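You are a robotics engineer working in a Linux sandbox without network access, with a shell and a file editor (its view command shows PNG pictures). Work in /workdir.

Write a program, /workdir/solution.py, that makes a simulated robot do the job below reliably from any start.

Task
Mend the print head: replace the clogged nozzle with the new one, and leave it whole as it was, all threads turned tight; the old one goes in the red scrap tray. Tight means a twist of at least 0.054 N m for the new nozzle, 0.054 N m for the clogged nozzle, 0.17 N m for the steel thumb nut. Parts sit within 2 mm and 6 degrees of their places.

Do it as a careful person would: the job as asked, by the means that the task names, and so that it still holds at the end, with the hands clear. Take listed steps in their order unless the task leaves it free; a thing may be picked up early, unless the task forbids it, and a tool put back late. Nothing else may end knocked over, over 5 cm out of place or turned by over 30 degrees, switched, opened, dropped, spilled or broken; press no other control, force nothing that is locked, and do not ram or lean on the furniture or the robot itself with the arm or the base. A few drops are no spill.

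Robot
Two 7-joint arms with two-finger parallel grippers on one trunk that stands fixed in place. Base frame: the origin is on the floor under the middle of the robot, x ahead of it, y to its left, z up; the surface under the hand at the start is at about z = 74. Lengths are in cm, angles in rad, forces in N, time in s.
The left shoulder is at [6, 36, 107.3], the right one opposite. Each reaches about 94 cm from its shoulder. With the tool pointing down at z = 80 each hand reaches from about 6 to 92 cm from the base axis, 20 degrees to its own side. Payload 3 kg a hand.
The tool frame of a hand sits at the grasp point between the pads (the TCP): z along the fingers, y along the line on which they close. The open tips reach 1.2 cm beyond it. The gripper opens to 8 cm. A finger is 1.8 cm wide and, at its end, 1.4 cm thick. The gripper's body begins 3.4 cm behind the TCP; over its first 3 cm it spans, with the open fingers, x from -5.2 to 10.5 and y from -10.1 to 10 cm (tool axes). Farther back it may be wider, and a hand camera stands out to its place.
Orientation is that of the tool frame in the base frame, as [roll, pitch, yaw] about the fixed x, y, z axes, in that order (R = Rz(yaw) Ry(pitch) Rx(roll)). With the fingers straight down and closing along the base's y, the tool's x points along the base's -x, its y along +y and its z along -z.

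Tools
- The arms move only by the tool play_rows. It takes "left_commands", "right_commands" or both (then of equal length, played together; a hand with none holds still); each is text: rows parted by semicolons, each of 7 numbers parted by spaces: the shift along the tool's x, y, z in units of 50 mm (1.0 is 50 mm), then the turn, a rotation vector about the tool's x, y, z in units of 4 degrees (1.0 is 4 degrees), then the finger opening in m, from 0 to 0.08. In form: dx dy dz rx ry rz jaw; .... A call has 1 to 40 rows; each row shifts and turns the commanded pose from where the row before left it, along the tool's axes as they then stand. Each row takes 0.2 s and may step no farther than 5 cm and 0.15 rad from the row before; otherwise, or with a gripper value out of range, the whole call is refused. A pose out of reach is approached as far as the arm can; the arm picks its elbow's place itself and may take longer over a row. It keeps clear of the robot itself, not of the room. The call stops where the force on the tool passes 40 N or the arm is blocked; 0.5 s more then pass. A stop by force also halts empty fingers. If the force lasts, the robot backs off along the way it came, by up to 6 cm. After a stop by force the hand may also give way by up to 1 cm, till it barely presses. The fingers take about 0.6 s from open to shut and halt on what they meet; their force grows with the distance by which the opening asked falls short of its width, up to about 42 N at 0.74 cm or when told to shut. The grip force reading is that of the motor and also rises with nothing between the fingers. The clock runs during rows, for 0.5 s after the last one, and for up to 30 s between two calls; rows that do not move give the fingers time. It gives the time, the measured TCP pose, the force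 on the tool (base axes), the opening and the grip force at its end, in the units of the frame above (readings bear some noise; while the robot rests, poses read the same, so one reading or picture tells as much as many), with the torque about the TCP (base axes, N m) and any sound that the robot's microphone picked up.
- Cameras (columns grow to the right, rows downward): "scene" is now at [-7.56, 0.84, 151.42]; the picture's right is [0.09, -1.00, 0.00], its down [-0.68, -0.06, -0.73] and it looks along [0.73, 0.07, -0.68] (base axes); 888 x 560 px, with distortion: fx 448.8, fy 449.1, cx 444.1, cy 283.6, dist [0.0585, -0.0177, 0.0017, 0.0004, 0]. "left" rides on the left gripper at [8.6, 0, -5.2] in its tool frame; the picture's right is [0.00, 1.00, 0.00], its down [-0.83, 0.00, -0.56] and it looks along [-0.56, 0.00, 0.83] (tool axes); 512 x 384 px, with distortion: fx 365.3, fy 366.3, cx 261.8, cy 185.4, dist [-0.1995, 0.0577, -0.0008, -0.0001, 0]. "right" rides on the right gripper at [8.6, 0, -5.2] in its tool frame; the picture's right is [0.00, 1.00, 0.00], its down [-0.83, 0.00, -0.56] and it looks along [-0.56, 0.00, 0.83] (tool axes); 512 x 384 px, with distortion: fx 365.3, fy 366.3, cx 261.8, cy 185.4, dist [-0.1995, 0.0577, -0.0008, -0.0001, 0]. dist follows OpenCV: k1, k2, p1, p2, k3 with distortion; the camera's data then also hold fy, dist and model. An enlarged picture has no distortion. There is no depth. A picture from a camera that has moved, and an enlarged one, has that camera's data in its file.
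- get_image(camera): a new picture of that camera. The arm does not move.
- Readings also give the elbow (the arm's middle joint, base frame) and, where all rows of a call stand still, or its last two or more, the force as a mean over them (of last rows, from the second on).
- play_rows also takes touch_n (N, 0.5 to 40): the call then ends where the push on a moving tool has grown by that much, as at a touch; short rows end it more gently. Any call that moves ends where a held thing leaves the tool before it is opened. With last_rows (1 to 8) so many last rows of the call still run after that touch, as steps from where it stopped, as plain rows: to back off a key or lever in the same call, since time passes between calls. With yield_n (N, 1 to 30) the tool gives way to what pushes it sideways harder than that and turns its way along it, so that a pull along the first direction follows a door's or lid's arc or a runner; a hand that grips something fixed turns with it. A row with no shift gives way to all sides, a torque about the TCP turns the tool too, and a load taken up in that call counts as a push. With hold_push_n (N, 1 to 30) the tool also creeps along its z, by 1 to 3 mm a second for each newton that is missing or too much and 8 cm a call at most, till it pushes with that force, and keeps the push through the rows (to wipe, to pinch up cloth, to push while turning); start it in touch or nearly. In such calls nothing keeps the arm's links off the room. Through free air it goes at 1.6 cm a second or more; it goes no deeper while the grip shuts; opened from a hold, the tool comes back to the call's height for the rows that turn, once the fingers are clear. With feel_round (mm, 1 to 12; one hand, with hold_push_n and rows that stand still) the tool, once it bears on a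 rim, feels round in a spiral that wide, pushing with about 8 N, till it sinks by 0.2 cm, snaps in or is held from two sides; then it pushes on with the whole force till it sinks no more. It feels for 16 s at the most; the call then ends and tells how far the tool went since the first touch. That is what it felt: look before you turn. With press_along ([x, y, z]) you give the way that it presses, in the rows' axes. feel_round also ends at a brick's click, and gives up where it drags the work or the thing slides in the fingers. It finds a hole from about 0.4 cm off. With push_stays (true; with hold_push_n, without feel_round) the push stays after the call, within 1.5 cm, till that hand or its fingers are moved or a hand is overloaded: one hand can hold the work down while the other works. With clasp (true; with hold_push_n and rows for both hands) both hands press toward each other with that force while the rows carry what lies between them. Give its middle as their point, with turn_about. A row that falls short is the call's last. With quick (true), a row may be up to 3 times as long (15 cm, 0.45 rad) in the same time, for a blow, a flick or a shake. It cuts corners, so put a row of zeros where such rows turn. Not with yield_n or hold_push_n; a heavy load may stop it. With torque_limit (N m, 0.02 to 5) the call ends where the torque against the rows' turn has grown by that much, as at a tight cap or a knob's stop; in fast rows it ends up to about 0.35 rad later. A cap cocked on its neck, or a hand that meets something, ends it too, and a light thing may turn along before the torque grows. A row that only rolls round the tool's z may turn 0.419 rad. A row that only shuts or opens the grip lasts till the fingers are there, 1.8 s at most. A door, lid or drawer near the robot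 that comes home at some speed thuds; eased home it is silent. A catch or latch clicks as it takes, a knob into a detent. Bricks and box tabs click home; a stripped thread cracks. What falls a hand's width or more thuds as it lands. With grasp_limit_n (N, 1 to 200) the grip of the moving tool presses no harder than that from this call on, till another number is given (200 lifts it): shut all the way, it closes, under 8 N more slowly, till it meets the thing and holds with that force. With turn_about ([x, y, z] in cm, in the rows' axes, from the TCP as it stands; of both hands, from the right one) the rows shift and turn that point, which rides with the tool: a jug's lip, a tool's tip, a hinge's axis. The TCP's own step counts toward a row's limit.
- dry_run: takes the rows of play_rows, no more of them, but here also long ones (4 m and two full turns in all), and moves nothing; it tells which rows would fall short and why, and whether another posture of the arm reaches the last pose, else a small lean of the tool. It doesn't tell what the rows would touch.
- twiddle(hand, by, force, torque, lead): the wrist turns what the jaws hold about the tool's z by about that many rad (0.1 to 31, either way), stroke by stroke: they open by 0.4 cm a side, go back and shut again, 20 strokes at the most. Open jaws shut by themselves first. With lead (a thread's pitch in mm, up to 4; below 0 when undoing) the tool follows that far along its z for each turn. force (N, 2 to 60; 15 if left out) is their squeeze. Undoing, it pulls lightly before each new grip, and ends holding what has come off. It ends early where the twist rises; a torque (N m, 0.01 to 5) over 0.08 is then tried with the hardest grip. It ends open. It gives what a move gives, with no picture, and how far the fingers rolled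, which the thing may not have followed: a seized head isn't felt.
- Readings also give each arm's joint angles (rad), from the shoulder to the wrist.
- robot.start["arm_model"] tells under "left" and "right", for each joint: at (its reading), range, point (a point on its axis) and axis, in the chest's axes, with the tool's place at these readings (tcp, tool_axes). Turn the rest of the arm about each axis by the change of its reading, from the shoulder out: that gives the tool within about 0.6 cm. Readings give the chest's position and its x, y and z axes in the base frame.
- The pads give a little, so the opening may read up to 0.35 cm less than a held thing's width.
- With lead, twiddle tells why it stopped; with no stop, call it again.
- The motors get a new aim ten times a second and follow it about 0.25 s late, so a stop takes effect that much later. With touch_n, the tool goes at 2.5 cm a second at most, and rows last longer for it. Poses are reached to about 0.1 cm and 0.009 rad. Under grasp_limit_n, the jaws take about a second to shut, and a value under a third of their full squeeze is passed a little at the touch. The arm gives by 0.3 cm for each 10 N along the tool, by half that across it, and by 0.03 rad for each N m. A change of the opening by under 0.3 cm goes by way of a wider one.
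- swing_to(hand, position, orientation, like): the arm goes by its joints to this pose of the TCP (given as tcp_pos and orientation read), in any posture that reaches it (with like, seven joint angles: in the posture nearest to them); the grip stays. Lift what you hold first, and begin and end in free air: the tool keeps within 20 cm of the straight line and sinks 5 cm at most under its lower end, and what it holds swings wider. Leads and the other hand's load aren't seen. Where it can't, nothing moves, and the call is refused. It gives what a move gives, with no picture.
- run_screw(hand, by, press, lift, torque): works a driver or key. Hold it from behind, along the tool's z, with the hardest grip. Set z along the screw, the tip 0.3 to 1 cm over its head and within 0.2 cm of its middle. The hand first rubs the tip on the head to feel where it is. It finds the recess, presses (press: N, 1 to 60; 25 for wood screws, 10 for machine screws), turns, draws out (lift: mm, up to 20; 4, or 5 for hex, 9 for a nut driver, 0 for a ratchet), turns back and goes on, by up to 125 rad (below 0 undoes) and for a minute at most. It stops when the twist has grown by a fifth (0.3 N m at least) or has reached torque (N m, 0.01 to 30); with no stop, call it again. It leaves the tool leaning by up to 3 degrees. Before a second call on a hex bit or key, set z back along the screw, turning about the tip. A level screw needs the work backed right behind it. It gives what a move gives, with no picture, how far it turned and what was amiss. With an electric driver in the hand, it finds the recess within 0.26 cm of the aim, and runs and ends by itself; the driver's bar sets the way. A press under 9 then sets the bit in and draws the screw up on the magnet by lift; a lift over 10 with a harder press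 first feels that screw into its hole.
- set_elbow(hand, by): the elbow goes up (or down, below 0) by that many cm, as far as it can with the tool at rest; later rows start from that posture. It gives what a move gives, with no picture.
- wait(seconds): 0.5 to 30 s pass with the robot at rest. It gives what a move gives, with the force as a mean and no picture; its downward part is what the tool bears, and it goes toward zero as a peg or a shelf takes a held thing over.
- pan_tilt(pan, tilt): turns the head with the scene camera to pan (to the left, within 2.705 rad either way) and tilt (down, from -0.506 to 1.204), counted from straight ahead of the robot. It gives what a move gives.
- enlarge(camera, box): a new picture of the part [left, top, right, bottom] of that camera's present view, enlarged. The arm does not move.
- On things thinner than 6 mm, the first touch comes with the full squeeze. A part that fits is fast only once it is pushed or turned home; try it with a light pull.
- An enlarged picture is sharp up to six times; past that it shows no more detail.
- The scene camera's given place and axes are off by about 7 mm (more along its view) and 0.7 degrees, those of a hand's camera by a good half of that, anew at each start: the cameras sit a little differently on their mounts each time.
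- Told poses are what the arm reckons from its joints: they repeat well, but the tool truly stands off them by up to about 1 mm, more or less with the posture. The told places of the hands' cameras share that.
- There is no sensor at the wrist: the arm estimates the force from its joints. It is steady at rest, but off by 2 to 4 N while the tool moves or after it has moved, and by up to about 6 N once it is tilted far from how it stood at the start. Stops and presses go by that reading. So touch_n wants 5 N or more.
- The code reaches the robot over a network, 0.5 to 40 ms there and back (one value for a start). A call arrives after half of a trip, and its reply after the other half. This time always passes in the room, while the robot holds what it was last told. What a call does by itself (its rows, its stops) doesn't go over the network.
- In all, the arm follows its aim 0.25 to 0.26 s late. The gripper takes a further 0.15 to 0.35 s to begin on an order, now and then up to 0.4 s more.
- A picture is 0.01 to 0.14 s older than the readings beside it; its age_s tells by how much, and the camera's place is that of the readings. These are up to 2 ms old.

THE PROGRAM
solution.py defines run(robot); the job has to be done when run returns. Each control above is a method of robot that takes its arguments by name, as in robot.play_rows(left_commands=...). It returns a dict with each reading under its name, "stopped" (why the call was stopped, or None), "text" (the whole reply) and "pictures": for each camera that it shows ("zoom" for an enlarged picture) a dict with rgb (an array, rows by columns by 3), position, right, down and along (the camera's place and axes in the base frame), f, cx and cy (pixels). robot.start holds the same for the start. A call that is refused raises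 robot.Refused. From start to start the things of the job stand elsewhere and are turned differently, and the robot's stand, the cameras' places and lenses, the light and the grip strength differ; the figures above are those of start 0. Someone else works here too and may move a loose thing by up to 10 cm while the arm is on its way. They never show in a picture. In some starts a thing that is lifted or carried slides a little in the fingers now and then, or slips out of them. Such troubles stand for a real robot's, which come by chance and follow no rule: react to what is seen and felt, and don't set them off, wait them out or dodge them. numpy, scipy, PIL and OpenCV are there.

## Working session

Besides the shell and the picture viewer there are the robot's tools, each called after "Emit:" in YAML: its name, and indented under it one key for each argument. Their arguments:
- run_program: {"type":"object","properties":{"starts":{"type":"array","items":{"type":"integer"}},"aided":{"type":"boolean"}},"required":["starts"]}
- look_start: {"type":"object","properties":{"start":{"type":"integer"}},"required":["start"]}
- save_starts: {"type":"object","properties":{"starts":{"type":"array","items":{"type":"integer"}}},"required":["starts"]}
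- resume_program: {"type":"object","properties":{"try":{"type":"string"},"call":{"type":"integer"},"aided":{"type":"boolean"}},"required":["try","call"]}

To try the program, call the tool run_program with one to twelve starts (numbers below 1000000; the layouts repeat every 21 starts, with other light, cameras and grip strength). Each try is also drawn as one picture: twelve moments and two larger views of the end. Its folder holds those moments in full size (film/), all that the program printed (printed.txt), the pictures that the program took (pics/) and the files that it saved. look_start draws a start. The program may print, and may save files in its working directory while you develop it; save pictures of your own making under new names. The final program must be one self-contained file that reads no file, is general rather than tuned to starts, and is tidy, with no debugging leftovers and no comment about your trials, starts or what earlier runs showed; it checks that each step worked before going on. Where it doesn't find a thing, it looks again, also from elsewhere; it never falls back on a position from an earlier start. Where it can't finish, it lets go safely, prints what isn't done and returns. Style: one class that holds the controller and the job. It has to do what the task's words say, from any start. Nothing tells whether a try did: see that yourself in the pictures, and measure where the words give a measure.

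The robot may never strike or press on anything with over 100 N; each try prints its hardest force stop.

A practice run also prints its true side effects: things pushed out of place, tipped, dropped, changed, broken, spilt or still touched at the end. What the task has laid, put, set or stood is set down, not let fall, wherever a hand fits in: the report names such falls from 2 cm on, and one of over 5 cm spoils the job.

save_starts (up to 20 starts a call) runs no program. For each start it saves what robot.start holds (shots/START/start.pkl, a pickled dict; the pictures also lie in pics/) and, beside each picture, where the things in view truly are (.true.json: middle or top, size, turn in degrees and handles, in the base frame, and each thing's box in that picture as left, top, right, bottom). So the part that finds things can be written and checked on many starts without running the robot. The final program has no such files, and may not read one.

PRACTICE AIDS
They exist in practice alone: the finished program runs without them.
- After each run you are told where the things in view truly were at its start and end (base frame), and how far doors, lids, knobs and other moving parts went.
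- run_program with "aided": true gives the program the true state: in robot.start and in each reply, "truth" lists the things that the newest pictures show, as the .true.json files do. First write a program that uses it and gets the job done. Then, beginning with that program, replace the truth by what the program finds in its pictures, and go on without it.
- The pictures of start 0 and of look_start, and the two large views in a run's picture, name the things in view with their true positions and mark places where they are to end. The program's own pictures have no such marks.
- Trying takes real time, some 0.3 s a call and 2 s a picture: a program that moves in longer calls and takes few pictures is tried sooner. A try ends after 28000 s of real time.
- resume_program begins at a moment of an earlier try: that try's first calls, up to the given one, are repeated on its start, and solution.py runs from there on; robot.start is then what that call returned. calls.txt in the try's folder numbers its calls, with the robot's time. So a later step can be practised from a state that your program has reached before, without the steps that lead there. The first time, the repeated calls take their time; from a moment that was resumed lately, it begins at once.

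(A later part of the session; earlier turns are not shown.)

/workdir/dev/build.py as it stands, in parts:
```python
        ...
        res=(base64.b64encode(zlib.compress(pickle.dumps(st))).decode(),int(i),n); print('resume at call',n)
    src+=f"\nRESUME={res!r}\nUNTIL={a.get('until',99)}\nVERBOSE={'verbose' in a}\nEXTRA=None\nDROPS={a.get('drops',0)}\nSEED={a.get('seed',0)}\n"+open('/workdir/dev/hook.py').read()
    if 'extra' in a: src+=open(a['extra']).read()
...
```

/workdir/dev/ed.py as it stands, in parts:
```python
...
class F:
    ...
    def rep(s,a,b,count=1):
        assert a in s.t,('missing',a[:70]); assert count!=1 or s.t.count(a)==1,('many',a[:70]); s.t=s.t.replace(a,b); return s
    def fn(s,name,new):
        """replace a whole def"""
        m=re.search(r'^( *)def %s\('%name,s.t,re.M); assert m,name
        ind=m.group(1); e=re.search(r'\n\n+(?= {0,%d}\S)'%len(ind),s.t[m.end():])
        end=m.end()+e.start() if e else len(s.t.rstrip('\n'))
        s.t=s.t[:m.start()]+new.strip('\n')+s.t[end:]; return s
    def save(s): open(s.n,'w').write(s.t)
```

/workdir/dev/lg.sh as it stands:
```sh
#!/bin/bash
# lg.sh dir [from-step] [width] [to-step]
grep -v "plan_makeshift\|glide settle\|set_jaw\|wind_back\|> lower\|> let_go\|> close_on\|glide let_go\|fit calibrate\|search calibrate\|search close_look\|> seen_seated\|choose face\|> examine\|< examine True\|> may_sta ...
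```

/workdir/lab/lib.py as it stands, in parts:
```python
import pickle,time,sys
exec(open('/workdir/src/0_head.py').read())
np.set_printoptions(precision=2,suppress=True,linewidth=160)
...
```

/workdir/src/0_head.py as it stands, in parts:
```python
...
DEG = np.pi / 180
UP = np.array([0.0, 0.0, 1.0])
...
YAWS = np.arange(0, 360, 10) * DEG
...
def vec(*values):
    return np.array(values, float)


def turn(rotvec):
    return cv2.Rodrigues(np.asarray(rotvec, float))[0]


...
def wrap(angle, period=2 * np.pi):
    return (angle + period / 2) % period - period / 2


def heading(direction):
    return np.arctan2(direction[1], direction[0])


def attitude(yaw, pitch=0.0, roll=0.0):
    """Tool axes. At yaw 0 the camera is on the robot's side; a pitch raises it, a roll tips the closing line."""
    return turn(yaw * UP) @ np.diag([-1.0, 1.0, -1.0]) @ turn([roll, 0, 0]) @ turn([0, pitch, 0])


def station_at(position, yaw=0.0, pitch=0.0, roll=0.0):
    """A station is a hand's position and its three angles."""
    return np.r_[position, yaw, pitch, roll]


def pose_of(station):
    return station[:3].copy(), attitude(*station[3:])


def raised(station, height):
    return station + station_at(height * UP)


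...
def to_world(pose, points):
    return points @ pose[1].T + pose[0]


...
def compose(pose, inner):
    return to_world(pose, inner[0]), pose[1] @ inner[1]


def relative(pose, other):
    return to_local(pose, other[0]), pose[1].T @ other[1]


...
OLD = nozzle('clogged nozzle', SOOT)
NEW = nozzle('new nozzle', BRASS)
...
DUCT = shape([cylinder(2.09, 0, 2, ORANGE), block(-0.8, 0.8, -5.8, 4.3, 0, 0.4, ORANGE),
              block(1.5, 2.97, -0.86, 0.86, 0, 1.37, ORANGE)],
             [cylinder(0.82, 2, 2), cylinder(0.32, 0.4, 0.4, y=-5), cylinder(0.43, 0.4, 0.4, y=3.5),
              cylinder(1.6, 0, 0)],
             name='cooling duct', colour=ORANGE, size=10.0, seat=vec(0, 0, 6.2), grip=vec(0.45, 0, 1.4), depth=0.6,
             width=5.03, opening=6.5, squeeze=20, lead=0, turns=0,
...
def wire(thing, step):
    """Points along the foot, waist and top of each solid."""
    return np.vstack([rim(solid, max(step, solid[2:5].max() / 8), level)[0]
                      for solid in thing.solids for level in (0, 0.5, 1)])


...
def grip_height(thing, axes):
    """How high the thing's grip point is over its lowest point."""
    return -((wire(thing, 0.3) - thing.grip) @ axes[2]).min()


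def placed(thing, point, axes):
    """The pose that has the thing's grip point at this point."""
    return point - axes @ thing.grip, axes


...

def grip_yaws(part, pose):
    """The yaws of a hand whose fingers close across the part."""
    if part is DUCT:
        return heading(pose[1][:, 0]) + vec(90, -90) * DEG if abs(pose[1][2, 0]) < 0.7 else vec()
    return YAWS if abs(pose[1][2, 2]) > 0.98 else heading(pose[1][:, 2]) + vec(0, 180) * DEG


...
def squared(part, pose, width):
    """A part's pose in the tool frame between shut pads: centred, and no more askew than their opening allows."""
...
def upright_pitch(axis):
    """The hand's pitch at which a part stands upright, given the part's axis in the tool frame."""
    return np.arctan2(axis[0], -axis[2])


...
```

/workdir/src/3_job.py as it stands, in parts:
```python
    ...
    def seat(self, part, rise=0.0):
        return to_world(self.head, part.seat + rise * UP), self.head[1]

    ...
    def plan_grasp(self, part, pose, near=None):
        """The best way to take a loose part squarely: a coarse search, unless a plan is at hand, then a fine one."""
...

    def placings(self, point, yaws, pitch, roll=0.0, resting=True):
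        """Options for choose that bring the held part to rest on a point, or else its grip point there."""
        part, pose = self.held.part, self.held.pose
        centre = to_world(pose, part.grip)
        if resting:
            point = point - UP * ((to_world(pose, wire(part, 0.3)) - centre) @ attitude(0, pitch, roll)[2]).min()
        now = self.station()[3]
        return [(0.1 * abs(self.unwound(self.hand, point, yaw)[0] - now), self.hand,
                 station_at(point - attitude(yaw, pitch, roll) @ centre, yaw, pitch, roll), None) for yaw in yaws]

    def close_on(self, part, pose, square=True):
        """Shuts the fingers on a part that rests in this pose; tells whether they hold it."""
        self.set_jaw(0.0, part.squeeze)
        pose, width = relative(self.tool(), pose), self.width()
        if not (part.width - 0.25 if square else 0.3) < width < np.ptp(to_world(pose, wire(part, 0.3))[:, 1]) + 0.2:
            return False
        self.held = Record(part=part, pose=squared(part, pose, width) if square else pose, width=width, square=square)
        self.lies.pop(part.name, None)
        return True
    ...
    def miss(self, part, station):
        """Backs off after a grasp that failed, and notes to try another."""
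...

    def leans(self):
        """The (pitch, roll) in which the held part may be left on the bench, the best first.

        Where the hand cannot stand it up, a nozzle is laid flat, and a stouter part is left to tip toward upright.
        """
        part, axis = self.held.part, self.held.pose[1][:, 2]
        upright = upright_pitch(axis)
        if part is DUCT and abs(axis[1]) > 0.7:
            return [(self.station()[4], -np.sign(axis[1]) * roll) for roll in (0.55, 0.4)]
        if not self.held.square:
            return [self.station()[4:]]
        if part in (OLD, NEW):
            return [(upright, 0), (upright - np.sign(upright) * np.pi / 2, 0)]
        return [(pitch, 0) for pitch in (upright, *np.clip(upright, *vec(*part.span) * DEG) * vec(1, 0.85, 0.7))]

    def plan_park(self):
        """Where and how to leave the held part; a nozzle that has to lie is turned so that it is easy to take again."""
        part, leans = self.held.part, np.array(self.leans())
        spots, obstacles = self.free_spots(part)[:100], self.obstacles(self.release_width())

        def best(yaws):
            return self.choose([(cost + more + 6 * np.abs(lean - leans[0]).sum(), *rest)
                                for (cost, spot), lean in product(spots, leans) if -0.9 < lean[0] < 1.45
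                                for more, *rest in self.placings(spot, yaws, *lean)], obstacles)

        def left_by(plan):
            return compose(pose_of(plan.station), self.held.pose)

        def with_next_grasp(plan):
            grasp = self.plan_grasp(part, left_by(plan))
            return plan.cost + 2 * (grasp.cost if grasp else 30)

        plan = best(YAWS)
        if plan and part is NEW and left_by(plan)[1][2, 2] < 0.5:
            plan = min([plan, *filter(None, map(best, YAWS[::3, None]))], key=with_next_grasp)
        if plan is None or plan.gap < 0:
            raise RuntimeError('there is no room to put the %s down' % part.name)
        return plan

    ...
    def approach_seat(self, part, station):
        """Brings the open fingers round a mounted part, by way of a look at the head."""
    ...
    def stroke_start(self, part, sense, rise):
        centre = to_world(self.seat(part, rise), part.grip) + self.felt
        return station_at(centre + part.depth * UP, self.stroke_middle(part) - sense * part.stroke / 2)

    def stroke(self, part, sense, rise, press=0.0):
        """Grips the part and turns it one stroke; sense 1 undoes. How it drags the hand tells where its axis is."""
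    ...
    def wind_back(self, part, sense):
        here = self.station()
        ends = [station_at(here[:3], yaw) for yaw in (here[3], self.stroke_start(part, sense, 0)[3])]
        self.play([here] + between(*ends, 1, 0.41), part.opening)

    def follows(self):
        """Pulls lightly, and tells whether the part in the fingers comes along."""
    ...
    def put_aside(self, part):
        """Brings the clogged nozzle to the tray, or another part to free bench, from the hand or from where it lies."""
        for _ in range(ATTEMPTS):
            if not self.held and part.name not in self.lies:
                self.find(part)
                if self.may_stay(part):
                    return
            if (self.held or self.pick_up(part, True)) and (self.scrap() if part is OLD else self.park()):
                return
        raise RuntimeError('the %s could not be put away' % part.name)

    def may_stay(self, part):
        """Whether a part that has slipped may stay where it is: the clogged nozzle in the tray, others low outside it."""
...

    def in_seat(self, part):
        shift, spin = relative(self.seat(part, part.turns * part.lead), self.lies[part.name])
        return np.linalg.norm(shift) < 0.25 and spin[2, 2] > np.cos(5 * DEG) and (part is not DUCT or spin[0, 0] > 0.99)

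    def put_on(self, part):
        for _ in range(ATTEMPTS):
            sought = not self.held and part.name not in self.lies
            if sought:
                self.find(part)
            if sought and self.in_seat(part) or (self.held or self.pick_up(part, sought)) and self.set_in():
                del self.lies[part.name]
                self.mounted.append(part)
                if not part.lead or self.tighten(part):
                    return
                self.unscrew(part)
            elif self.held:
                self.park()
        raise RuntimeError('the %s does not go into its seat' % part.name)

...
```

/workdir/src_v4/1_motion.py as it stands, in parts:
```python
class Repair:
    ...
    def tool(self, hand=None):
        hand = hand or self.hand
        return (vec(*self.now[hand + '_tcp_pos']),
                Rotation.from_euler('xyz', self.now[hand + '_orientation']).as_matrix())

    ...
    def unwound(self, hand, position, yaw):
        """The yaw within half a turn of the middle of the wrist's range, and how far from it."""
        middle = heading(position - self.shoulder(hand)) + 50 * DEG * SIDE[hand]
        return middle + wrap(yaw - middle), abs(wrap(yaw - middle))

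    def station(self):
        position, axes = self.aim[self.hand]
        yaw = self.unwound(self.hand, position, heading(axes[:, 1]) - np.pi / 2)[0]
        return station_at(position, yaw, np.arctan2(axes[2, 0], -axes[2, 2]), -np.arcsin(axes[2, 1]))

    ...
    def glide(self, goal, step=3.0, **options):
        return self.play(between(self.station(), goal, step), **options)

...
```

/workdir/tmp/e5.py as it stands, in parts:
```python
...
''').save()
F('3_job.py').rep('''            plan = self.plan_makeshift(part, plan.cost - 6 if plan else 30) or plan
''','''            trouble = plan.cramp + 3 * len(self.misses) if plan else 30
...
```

```bash
cd /workdir; dev/lg.sh 046_start121 9 140 | grep -v "search verify\|scan \|choose plan_grasp \(90\|39\)" | tail -n +9 | head -100
```

```text
 stance NUT [424, 426] 0.7 [71.1 -20.2 75.2] yaw -222 tilt 90.0 TRUE ([71.0, -20.3, 75.2], 44.0, 90)
 choose plan_grasp 276 right [70.8 -20. 75.7] yaw -42 pitch 0 roll 0 cost 5.3 room [0.9 0.5 3. ] spare 12.9
 fit look NUT v429 0.7 [71.1 -20.4 75.2] yaw -225 tilt 90.0 TRUE ([71.0, -20.3, 75.2], 44.0, 90)
 fit look NUT v433 0.7 [71.2 -20.4 75.2] yaw -226 tilt 90.0 TRUE ([71.0, -20.3, 75.2], 44.0, 90)
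 choose set_in 36 right [71.1 -13.2 82.5] yaw -60 pitch 85 roll -0 cost 7.7 room [1.0 3.7 -0.6] spare 0.9
 < set_in False
 > park #437 t819
 choose best 10800 right [60.0 -17.7 76. ] yaw -60 pitch 50 roll 0 cost 8.7 room [0.9 0.4 3. ] spare 15.9
 < lower -0.16
 < park False
 > find #441 t830 NUT
 stance NUT [451, 453] 0.1 [65.6 -3.7 76.2] yaw 64 tilt 64.0 TRUE ([58.6, -16.6, 75.2], 24.0, 90)
 < examine False
 stance NUT [455, 457] 0.7 [58.7 -16.7 75.2] yaw -67 tilt 90.0 TRUE ([58.6, -16.6, 75.2], 24.0, 90)
 choose plan_grasp 276 right [58.6 -16.5 76.1] yaw -67 pitch 20 roll -10 cost 8.5 room [0.9 0.1 3. ] spare 25.4
 choose plan_grasp 55 right [58.5 -16.4 76.1] yaw -67 pitch 15 roll -10 cost 8.3 room [0.6 0.1 3. ] spare 25.8
 fit look NUT v460 0.7 [58.7 -16.7 75.2] yaw -66 tilt 90.0 TRUE ([58.6, -16.6, 75.2], 24.0, 90)
 choose plan_grasp 63 right [58.5 -16.5 76.1] yaw -66 pitch 15 roll -10 cost 8.3 room [0.6 0.1 3. ] spare 25.7
 fit look NUT v463 0.7 [58.7 -16.7 75.2] yaw -66 tilt 90.0 TRUE ([58.6, -16.6, 75.2], 24.0, 90)
 choose set_in 36 None
 < set_in False
 > park #467 t896
 choose best 10800 right [69.8 -23.0 76.1] yaw -40 pitch 50 roll 0 cost 10.7 room [3. 0.5 1.0] spare 1.8
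 < park False
 > find #471 t904 NUT
 stance NUT [482, 484] 0.7 [69.3 -22.1 75.3] yaw -209 tilt 90.0 TRUE ([69.2, -22.1, 75.2], 58.0, 90)
 choose plan_grasp 276 right [68.9 -22. 76.0] yaw -29 pitch 0 roll -10 cost 6.9 room [0.4 0.3 3. ] spare 17.2
 choose plan_grasp 88 right [68.9 -22.0 76.3] yaw -29 pitch -5 roll -15 cost 5.9 room [0.8 0.3 3. ] spare 19.2
 fit look NUT v487 0.8 [69.3 -22.2 75.3] yaw -211 tilt 90.0 TRUE ([69.2, -22.1, 75.2], 58.0, 90)
 choose plan_grasp 54 right [68.8 -22.1 76.3] yaw -31 pitch -5 roll -15 cost 5.9 room [1.0 0.3 3. ] spare 19.4
 fit look NUT v490 0.6 [69.3 -22.2 75.3] yaw -211 tilt 90.0 TRUE ([69.2, -22.1, 75.2], 58.0, 90)
 choose set_in 36 right [70.0 -13.4 82.6 ] yaw 220 pitch 85 roll 0 cost 7.2 room [-0.1 3.7 3. ] spare 22.2
 < set_in False
 > park #496 t954
 choose best 10800 right [69.9 -23.1 76.2] yaw -40 pitch 50 roll 0 cost 8.5 room [3. 0.7 1.1] spare 1.6
 < park False
 > find #500 t963 NUT
 stance NUT [510, 512] 0.7 [68.3 -22.2 75.2] yaw -35 tilt 90.0 TRUE ([68.2, -22.1, 75.2], 57.0, 90)
 choose plan_grasp 276 right [67.9 -22.0 75.9] yaw -35 pitch 0 roll -10 cost 6.7 room [0.5 0.2 3. ] spare 18.4
 fit look NUT v515 0.7 [68.3 -22.3 75.2] yaw -33 tilt 90.0 TRUE ([68.2, -22.1, 75.2], 57.0, 90)
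 choose plan_grasp 55 right [67.8 -22.1 76.2] yaw -33 pitch -5 roll -15 cost 5.8 room [0.8 0.2 3. ] spare 20.4
 fit look NUT v518 0.6 [68.3 -22.2 75.2] yaw -33 tilt 90.0 TRUE ([68.2, -22.1, 75.2], 57.0, 90)
 < lower 0.11
 choose set_in 36 right [71.2 -13.6 82.6 ] yaw -60 pitch 85 roll -0 cost 7.4 room [1.1 3.7 -0.6 ] spare 0.8
 < set_in False
 > park #526 t1018
 choose best 10800 right [69.9 -23.1 76.2] yaw -40 pitch 50 roll 0 cost 8.5 room [3. 0.6 1.1] spare 1.7
 INJECT NUT [69.4 -23.1 78.1]
 DROPPED #528 {'NUT': array([69.31, -22.7 , 77.1])}
 < park False
 > find #529 t1028 NUT
 stance NUT [539, 541] 0.7 [68.5 -22.0 75.4 ] yaw -41 tilt 90.0 TRUE ([68.4, -22.0, 75.2], 48.0, 90)
 choose plan_grasp 276 right [68.1 -21.8 76.1 ] yaw -41 pitch 0 roll -10 cost 6.1 room [0.9 0.3 3. ] spare 18.4
 choose plan_grasp 88 right [68.0 -21.8 76.4] yaw -41 pitch -5 roll -15 cost 5.9 room [1.4 0.3 3. ] spare 20.4
 fit look NUT v544 0.7 [68.5 -22.0 75.4 ] yaw -41 tilt 90.0 TRUE ([68.4, -22.0, 75.2], 48.0, 90)
 choose plan_grasp 54 right [68.0 -21.8 76.4] yaw -41 pitch -5 roll -15 cost 5.9 room [1.5 0.3 3. ] spare 20.4
 fit look NUT v547 0.7 [68.5 -22.0 75.4 ] yaw -41 tilt 90.0 TRUE ([68.4, -22.0, 75.2], 48.0, 90)
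 choose set_in 36 right [69.9 -13.4 82.5] yaw 220 pitch 85 roll 0 cost 6.9 room [-0.1 3.7 3. ] spare 22.2
 < set_in False
 > park #552 t1076
 choose best 10800 right [70.0 -23.2 76.2] yaw -40 pitch 50 roll 0 cost 8.5 room [3. 0.7 1.2 ] spare 1.6
 INJECT NUT [67.7 -22.6 79.6]
 DROPPED #554 {'NUT': array([68.17, -22.4 , 78.2])}
 < park False
 > find #555 t1084 NUT
 stance NUT [565, 567] 0.3 [68.6 -15.1 75.8] yaw -199 tilt 81.8 TRUE ([72.3, -23.1, 75.2], -14.0, 90)
 < examine False
 stance NUT [569, 571] 0.7 [72.4 -23.1 75.2] yaw 78 tilt 90.0 TRUE ([72.3, -23.1, 75.2], -14.0, 90)
 choose plan_grasp 276 right [72.3 -23.8 75.7] yaw 78 pitch -30 roll 0 cost 2.3 room [3. 0.2 2.7] spare 14.7
 fit look NUT v574 0.8 [72.4 -23.1 75.2] yaw 77 tilt 90.0 TRUE ([72.3, -23.1, 75.2], -14.0, 90)
 fit look NUT v577 0.8 [72.4 -22.9 75.2] yaw 76 tilt 90.0 TRUE ([72.3, -23.1, 75.2], -14.0, 90)
 choose set_in 36 right [71.0 -13.2 82.7] yaw -60 pitch 60 roll 0 cost 0.2 room [0.9 6.3 3. ] spare 4.6
 < set_in False
 > park #582 t1147
 choose best 14400 right [54.0 -9.8 75.8] yaw 180 pitch 50 roll 0 cost 6.0 room [1.9 0.3 3. ] spare 31.3
 < lower -0.29
 < park False
 > find #586 t1168 NUT
 stance NUT [592, 594] 0.8 [54.4 -9.7 74.9] yaw -90 tilt 0.0 TRUE ([54.4, -9.7, 74.9], 104.0, 0)
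 choose plan_grasp 8856 right [54.4 -9.7 75.9] yaw 60 pitch 0 roll 0 cost 0.0 room [1.7 0.6 3. ] spare 24.4
 fit look NUT v597 0.8 [54.5 -9.8 74.9] yaw -90 tilt 0.0 TRUE ([54.4, -9.7, 74.9], 104.0, 0)
 fit look NUT v600 0.7 [54.4 -9.7 74.9] yaw -90 tilt 0.0 TRUE ([54.4, -9.7, 74.9], 104.0, 0)
 choose set_in 36 right [70.8 -12.7 83.0] yaw 100 pitch -0 roll 0 cost 0.0 room [1.0 7.8 3. ] spare 11.8
 fit check_load NUT v608 0.8 [70.8 -12.6 83.0] yaw -56 tilt 0.8 TRUE ([70.7, -12.7, 83.1], 139.0, 0)
 < lower -0.13
 #611 t1231 press f [70.74, -12.89, 82.9] F [0.0, -1.3, -0.1] w 2.2 T 0.0 stopped in row 2 (right hand): it sank and bears again, or is held
 fit seen_seated NUT v614 0.8 [70.8 -12.8 82.0] yaw -45 tilt 0.8 TRUE ([70.7, -12.7, 82.0], 143.0, 0)
 < set_in True
 > tighten #614 t1234 NUT
 fit seen_seated NUT v679 0.8 [70.8 -12.7 81.5] yaw -45 tilt 0.8 TRUE ([70.7, -12.7, 81.5], 113.0, 0)
 < tighten True
== 10 check the head #679 t1364 real 1457
 fit seen_seated DUCT v681 0.9 [68.2 -9.5 81.2] yaw -45 tilt 0.6 TRUE ([68.0, -9.5, 81.2], -45.0, 0)
== 11 clear the hands #681 t1369 real 1460
```

```bash
cd /workdir; cat > tmp/e1.py <<'EOF'
import sys; sys.path.insert(0,'/workdir/dev')
from ed import F
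f=F('3_job.py')
f.fn('placings','''
    def placings(self, point, yaws, pitch, roll=0.0, resting=True):
        """Options for choose that bring the held part to rest on a point, or else its grip point there.

        The hand turns little, except that it turns the duct the way in which it sits on the head.
        """
        part, pose = self.held.part, self.held.pose
        centre = to_world(pose, part.grip)
        if resting:
            point = point - UP * ((to_world(pose, wire(part, 0.3)) - centre) @ attitude(0, pitch, roll)[2]).min()
        now, aligned = self.station()[3], self.aligning_yaw(pitch, roll)
        return [(1.5 * abs(wrap(yaw - aligned)) if part is DUCT else 0.1 * abs(self.unwound(self.hand, point, yaw)[0] - now),
                 self.hand, station_at(point - attitude(yaw, pitch, roll) @ centre, yaw, pitch, roll), None) for yaw in yaws]

    def aligning_yaw(self, pitch, roll):
        """The hand's yaw at which the held part is turned like the print head."""
        return heading(self.head[1][:, 0]) - heading(attitude(0, pitch, roll) @ self.held.pose[1][:, 0])
''')
f.rep("""        if part is DUCT:
            yaws = [heading(self.head[1][:, 0]) - heading(attitude(0, pitch, roll) @ axes[:, 0])]
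""","""        if part is DUCT:
            yaws = [self.aligning_yaw(pitch, roll)]
""")
f.fn('leans','''
    def leans(self):
        """The (pitch, roll) in which the held part may be left on the bench, the best first.

        Where the hand cannot stand it up, a part is left to tip upright if it will, or else laid on its side.
        """
        part, axis = self.held.part, self.held.pose[1][:, 2]
        upright, span = upright_pitch(axis), vec(*part.span) * DEG
        flat = upright - np.sign(upright) * np.pi / 2
        if part is DUCT and abs(axis[1]) > 0.7:
            return [(self.station()[4], -np.sign(axis[1]) * roll) for roll in (0.55, 0.4)]
        if not self.held.square:
            return [self.station()[4:]]
        if part in (OLD, NEW):
            return [(upright, 0), (flat, 0)]
        wanted = upright if part is DUCT or abs(upright - np.clip(upright, *span)) < 28 * DEG else flat
        return [(pitch, 0) for pitch in (wanted, *np.clip(wanted, *span) * vec(1, 0.85, 0.7))]
''')
f.rep('''a nozzle that has to lie is turned so that it is easy to take again."""''','''one that has to lie is turned so that it is easy to take again."""''')
f.rep("""        def left_by(plan):
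            return compose(pose_of(plan.station), self.held.pose)

        def with_next_grasp(plan):
            grasp = self.plan_grasp(part, left_by(plan))
            return plan.cost + 2 * (grasp.cost if grasp else 30)

        plan = best(YAWS)
        if plan and part is NEW and left_by(plan)[1][2, 2] < 0.5:
""","""        def with_next_grasp(plan):
            grasp = self.plan_grasp(part, on_its_side(part, compose(pose_of(plan.station), self.held.pose), self.head[0][2]))
            return plan.cost + 2 * (grasp.cost if grasp else 30)

        plan = best(YAWS)
        if plan and part is not DUCT and (pose_of(plan.station)[1] @ self.held.pose[1])[2, 2] < np.cos(30 * DEG):
""")
f.fn('unscrew','''
    def unscrew(self, part, rise=0.0):
        """Turns a part, which stands this high on its thread, till it comes off in the fingers."""
        thread, step = part.turns * part.lead, part.lead * part.stroke / (2 * np.pi)
        self.felt = np.zeros(3)
        self.approach_seat(part, self.stroke_start(part, 1, rise))
        for height in rise + np.arange(0, 2 * thread, step):
            if not self.stroke(part, 1, min(height, thread)):
                self.mounted.remove(part)
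                self.lies[part.name] = self.seat(part)
                self.miss(part, self.station())
                return
            if height + 1.5 * step > thread:
                carried = squared(part, relative(self.tool(), self.seat(part, thread)), part.width)
                if self.follows():
                    self.mounted.remove(part)
                    self.held = Record(part=part, pose=carried, width=part.width, square=True)
                    self.glide(raised(self.station(), part.entry + 1), 0.3)
                    return
            self.wind_back(part, 1)
        raise RuntimeError('the %s does not come off' % part.name)
''')
f.rep("""                if self.may_stay(part):
                    return
""","""                if self.may_stay(part):
                    return
                if part.lead and self.in_seat(part):
                    self.mount(part)
                    self.unscrew(part, (part.turns - 1) * part.lead)
                    continue
""")
f.fn('in_seat','''
    def in_seat(self, part):
        """Whether a part that was found sits in its seat, or somewhere on its thread."""
        (x, y, z), spin = relative(self.seat(part), self.lies[part.name])
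        return (np.hypot(x, y) < 0.25 and -0.25 < z < part.turns * part.lead + 0.25 and spin[2, 2] > np.cos(5 * DEG)
                and (part is not DUCT or spin[0, 0] > 0.99))

    def mount(self, part):
        del self.lies[part.name]
        self.mounted.append(part)
''')
f.rep("""                del self.lies[part.name]
                self.mounted.append(part)
                if not part.lead or""","""                self.mount(part)
                if not part.lead or""")
f.save()
f=F('0_head.py')
f.rep('''def grip_yaws(''','''def on_its_side(part, pose, floor):
    """The pose in which a round part comes to lie when it tips over from this one."""
    axes = turn(heading(pose[1][:, 2]) * UP) @ turn([0, np.pi / 2, 0])
    return placed(part, np.r_[to_world(pose, part.grip)[:2], floor + grip_height(part, axes)], axes)


def grip_yaws(''').save()
EOF
python3 tmp/e1.py; (dev/lg.sh 046_start116 4 140 5; dev/lg.sh 046_start116 6 140; echo; dev/lg.sh 046_start117 1 140) | grep -v "search verify\|choose plan_grasp \(90\|39\)" | awk '/^==/{h=$0; next} /INJECT|DROPPED|> find/{c=9} c>0{ if(h)print h; h=""; print; c--}'
```

```text
== 4 take off the OLD #131 t323 real 614
 INJECT OLD [76.9 18. 82.8]
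 DROPPED #159 {'OLD': array([76.8 , 19.97, 81.1])}
 < scrap False
 > find #159 t396 OLD
 scan OLD v170 16 ['0.3 [76.3 4.2 77.5] yaw 70 tilt 90.0 TRUE ([79.9, 25.1, 75.6], -77.0, 121)
 scan OLD v172 4 ['0.3 [79.5 25.3 76.0] yaw -90 tilt 0.0 TRUE ([79.9, 25.1, 75.6], -77.0, 121)
 stance OLD [177, 179] 0.6 [79.8 25.2 75.7] yaw -78 tilt 121.8 TRUE ([79.9, 25.1, 75.6], -77.0, 121)
 < may_stay True
== 6 put on the NEW #179 t430 real 715
 choose plan_grasp 9504 left [75.5 -14.0 77.4] yaw -60 pitch -30 roll 0 cost 1.1 room [1.3 1.8 1.2] spare 1.6
 choose plan_grasp 252 left [75.5 -14.0 77.4] yaw -60 pitch -30 roll 0 cost 1.1 room [1.3 1.8 1.2] spare 1.6
 fit look NEW v182 0.8 [75.7 -14.3 76.0] yaw -90 tilt 0.0 TRUE ([75.8, -14.4, 76.0], -143.0, 0)
 choose plan_grasp 252 left [75.5 -14.0 77.4] yaw -60 pitch -30 roll 0 cost 1.1 room [1.3 1.8 1.2] spare 1.6
== 9 put on the NUT #280 t598 real 842
 INJECT NUT [74.4 -1.1 84.0]
 DROPPED #294 {'NUT': array([75.92, 1.14, 83.5])}
 < set_in False
 > find #294 t620 NUT
 stance NUT [297, 299] 0.1 [77.2 1.2 82.2] yaw -206 tilt 119.4 TRUE ([76.1, -12.4, 74.9], 33.0, 0)
 < examine False
 scan NUT v301 45 ['0.3 [80.6 2.1 75.1] yaw -90 tilt 64.0 TRUE ([76.1, -12.4, 74.9], 33.0, 0)
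 scan NUT v302 11 ['0.3 [79.8 1.8 75.7] yaw -90 tilt 64.0 TRUE ([76.1, -12.4, 74.9], 33.0, 0)
 scan NUT v304 9 ['0.4 [75.1 0.6 75.7] yaw -190 tilt 64.0 TRUE ([76.1, -12.4, 74.9], 33.0, 0)
 stance NUT [308, 310] 0.1 [73.0 1.6 75.8] yaw -90 tilt 64.0 TRUE ([76.1, -12.4, 74.9], 33.0, 0)
 < examine False
 stance NUT [312, 314] 0.2 [80.2 3.2 76.3] yaw -89 tilt 55.0 TRUE ([76.1, -12.4, 74.9], 33.0, 0)
== 4 take off the OLD #122 t281 real 531
 INJECT OLD [70.6 -6.7 85.1]
 DROPPED #155 {'OLD': array([72.78, -5.22, 82.9 ])}
 < scrap False
 > find #155 t360 OLD
 scan OLD v158 9 ['0.3 [61.1 2.6 74.7] yaw -90 tilt 90.0 TRUE ([61.2, 2.7, 74.7], -93.0, 90)
 scan OLD v159 8 ['0.4 [61.1 2.6 74.7] yaw -90 tilt 90.0 TRUE ([61.2, 2.7, 74.7], -93.0, 90)
 scan OLD v160 8 ['0.3 [61.0 2.7 74.7] yaw -90 tilt 90.0 TRUE ([61.2, 2.7, 74.7], -93.0, 90)
 stance OLD [164, 166] 0.7 [61.1 2.6 74.8] yaw -182 tilt 90.0 TRUE ([61.2, 2.7, 74.7], -93.0, 90)
 < may_stay False
 choose plan_grasp 56 right [61.4 2.6 75.7] yaw -2 pitch -20 roll 0 cost 3.4 room [0.1 0.2 3. ] spare 16.4
 choose plan_grasp 27 right [61.4 2.6 75.7] yaw -2 pitch -20 roll 0 cost 3.4 room [0.1 0.2 3. ] spare 16.4
 fit look OLD v169 0.8 [61.1 2.6 74.8] yaw -183 tilt 90.0 TRUE ([61.2, 2.7, 74.7], -93.0, 90)
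== 9 put on the NUT #287 t572 real 752
 DROPPED #300 {'NUT': array([56.46, -1.48, 78.9])}
 < pick_up False
 > find #300 t589 NUT
 scan NUT v303 45 ['0.5 [51.5 -1.9 74.9] yaw 90 tilt 180.0 TRUE ([51.7, -1.9, 74.9], 72.0, 180)
 scan NUT v304 4 ['0.4 [51.5 -1.9 74.9] yaw -90 tilt 0.0 TRUE ([51.7, -1.9, 74.9], 72.0, 180)
 stance NUT [306, 308] 0.8 [51.6 -1.9 74.9] yaw -270 tilt 180.0 TRUE ([51.7, -1.9, 74.9], 72.0, 180)
 choose plan_grasp 1512 right [51.6 -1.9 75.7 ] yaw 90 pitch -30 roll 0 cost 12.5 room [1.3 0.1 3. ] spare 26.4
 fit look NUT v311 0.8 [51.5 -1.9 74.9] yaw -270 tilt 180.0 TRUE ([51.7, -1.9, 74.9], 72.0, 180)
 fit look NUT v314 0.8 [51.6 -1.7 74.9] yaw -270 tilt 180.0 TRUE ([51.7, -1.9, 74.9], 72.0, 180)
 choose set_in 36 None
 < set_in False
 > find #326 t647 NUT
 scan NUT v329 45 ['0.4 [56.7 0.2 75.1] yaw -210 tilt 64.0 TRUE ([56.6, 0.2, 75.1], -65.0, 60)
 scan NUT v330 3 ['0.4 [56.5 0.2 75.1] yaw -190 tilt 64.0 TRUE ([56.6, 0.2, 75.1], -65.0, 60)
 stance NUT [332, 334] 0.7 [56.4 0.3 75.1] yaw -170 tilt 64.0 TRUE ([56.6, 0.2, 75.1], -65.0, 60)
 choose plan_grasp 332 right [56.2 -0.1 76.0] yaw 76 pitch -10 roll 10 cost 2.7 room [0.6 0.1 3. ] spare 21.9
 fit look NUT v337 0.9 [56.5 0.2 75.1] yaw -171 tilt 64.0 TRUE ([56.6, 0.2, 75.1], -65.0, 60)
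 choose plan_grasp 61 right [56.2 -0.2 76.3] yaw 75 pitch -15 roll 15 cost 2.4 room [1.1 0.1 3. ] spare 23.5
 fit look NUT v340 0.8 [56.6 0.3 75.1] yaw -176 tilt 64.0 TRUE ([56.6, 0.2, 75.1], -65.0, 60)
 choose set_in 36 right [71.2 -13.4 83.1] yaw -50 pitch 50 roll 0 cost 0.2 room [1.2 7.5 3. ] spare 3.4
```

```bash
cd /workdir && ls && ls runs | tail -20 && wc -l src/*.py && cat dev/build.py
```

```text
dev
lab
pics
runs
shots
solution.py
src
src_v1
src_v2
src_v3
src_v4
start0
tmp
044_start105
044_start106
044_start107
044_start108
044_start109
044_start110
044_start111
045_start101
046_start112
046_start113
046_start114
046_start115
046_start116
046_start117
046_start118
046_start119
046_start120
046_start121
046_start122
046_start123
  732 src/0_head.py
  263 src/1_motion.py
  273 src/2_see.py
  511 src/3_job.py
 1779 total
"""build.py [final] | [until=N] [verbose] [resume=runs/xxx:step] [extra=file]"""
import sys,glob,pickle,zlib,base64
a=dict(x.split('=') if '=' in x else (x,1) for x in sys.argv[1:])
src=''.join(open(f).read() for f in sorted(glob.glob('/workdir/src/[0-9]_*.py')))
if 'final' not in a:
    res=None
    if 'resume' in a:
        d,i=a['resume'].split(':'); n,st=pickle.load(open(f'/workdir/{d}/state_{i}.pkl','rb'))
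        if 'view' in a:
            n=int(a['view']); w=pickle.load(open(f'/workdir/{d}/view_{n}.pkl','rb')); import numpy as np
            st.update(lies=w['lies'],mounted=w['mounted'],head=w['head'],held=None,hand=w['camera'],aim=None)
            name,rough=pickle.load(open(f'/workdir/{d}/stance_{n}.pkl','rb'))[:2]; st['missing']={name:rough}; st['lies'].pop(name,None)
        st.setdefault('heard','')
        import cv2
        if st['chart']: st['chart'].jpg=cv2.imencode('.jpg',st['chart'].view.rgb,[1,95])[1]
        for v in list(st['lenses'].values())+([st['chart'].view] if st['chart'] else []):
            v.hints=[]
            for k in('masks','hsv','tone'): vars(v).pop(k,None)
            v.rgb=v.rgb*0
        res=(base64.b64encode(zlib.compress(pickle.dumps(st))).decode(),int(i),n); print('resume at call',n)
    src+=f"\nRESUME={res!r}\nUNTIL={a.get('until',99)}\nVERBOSE={'verbose' in a}\nEXTRA=None\nDROPS={a.get('drops',0)}\nSEED={a.get('seed',0)}\n"+open('/workdir/dev/hook.py').read()
    if 'extra' in a: src+=open(a['extra']).read()
open('/workdir/solution.py','w').write(src); compile(src,'s','exec')
```

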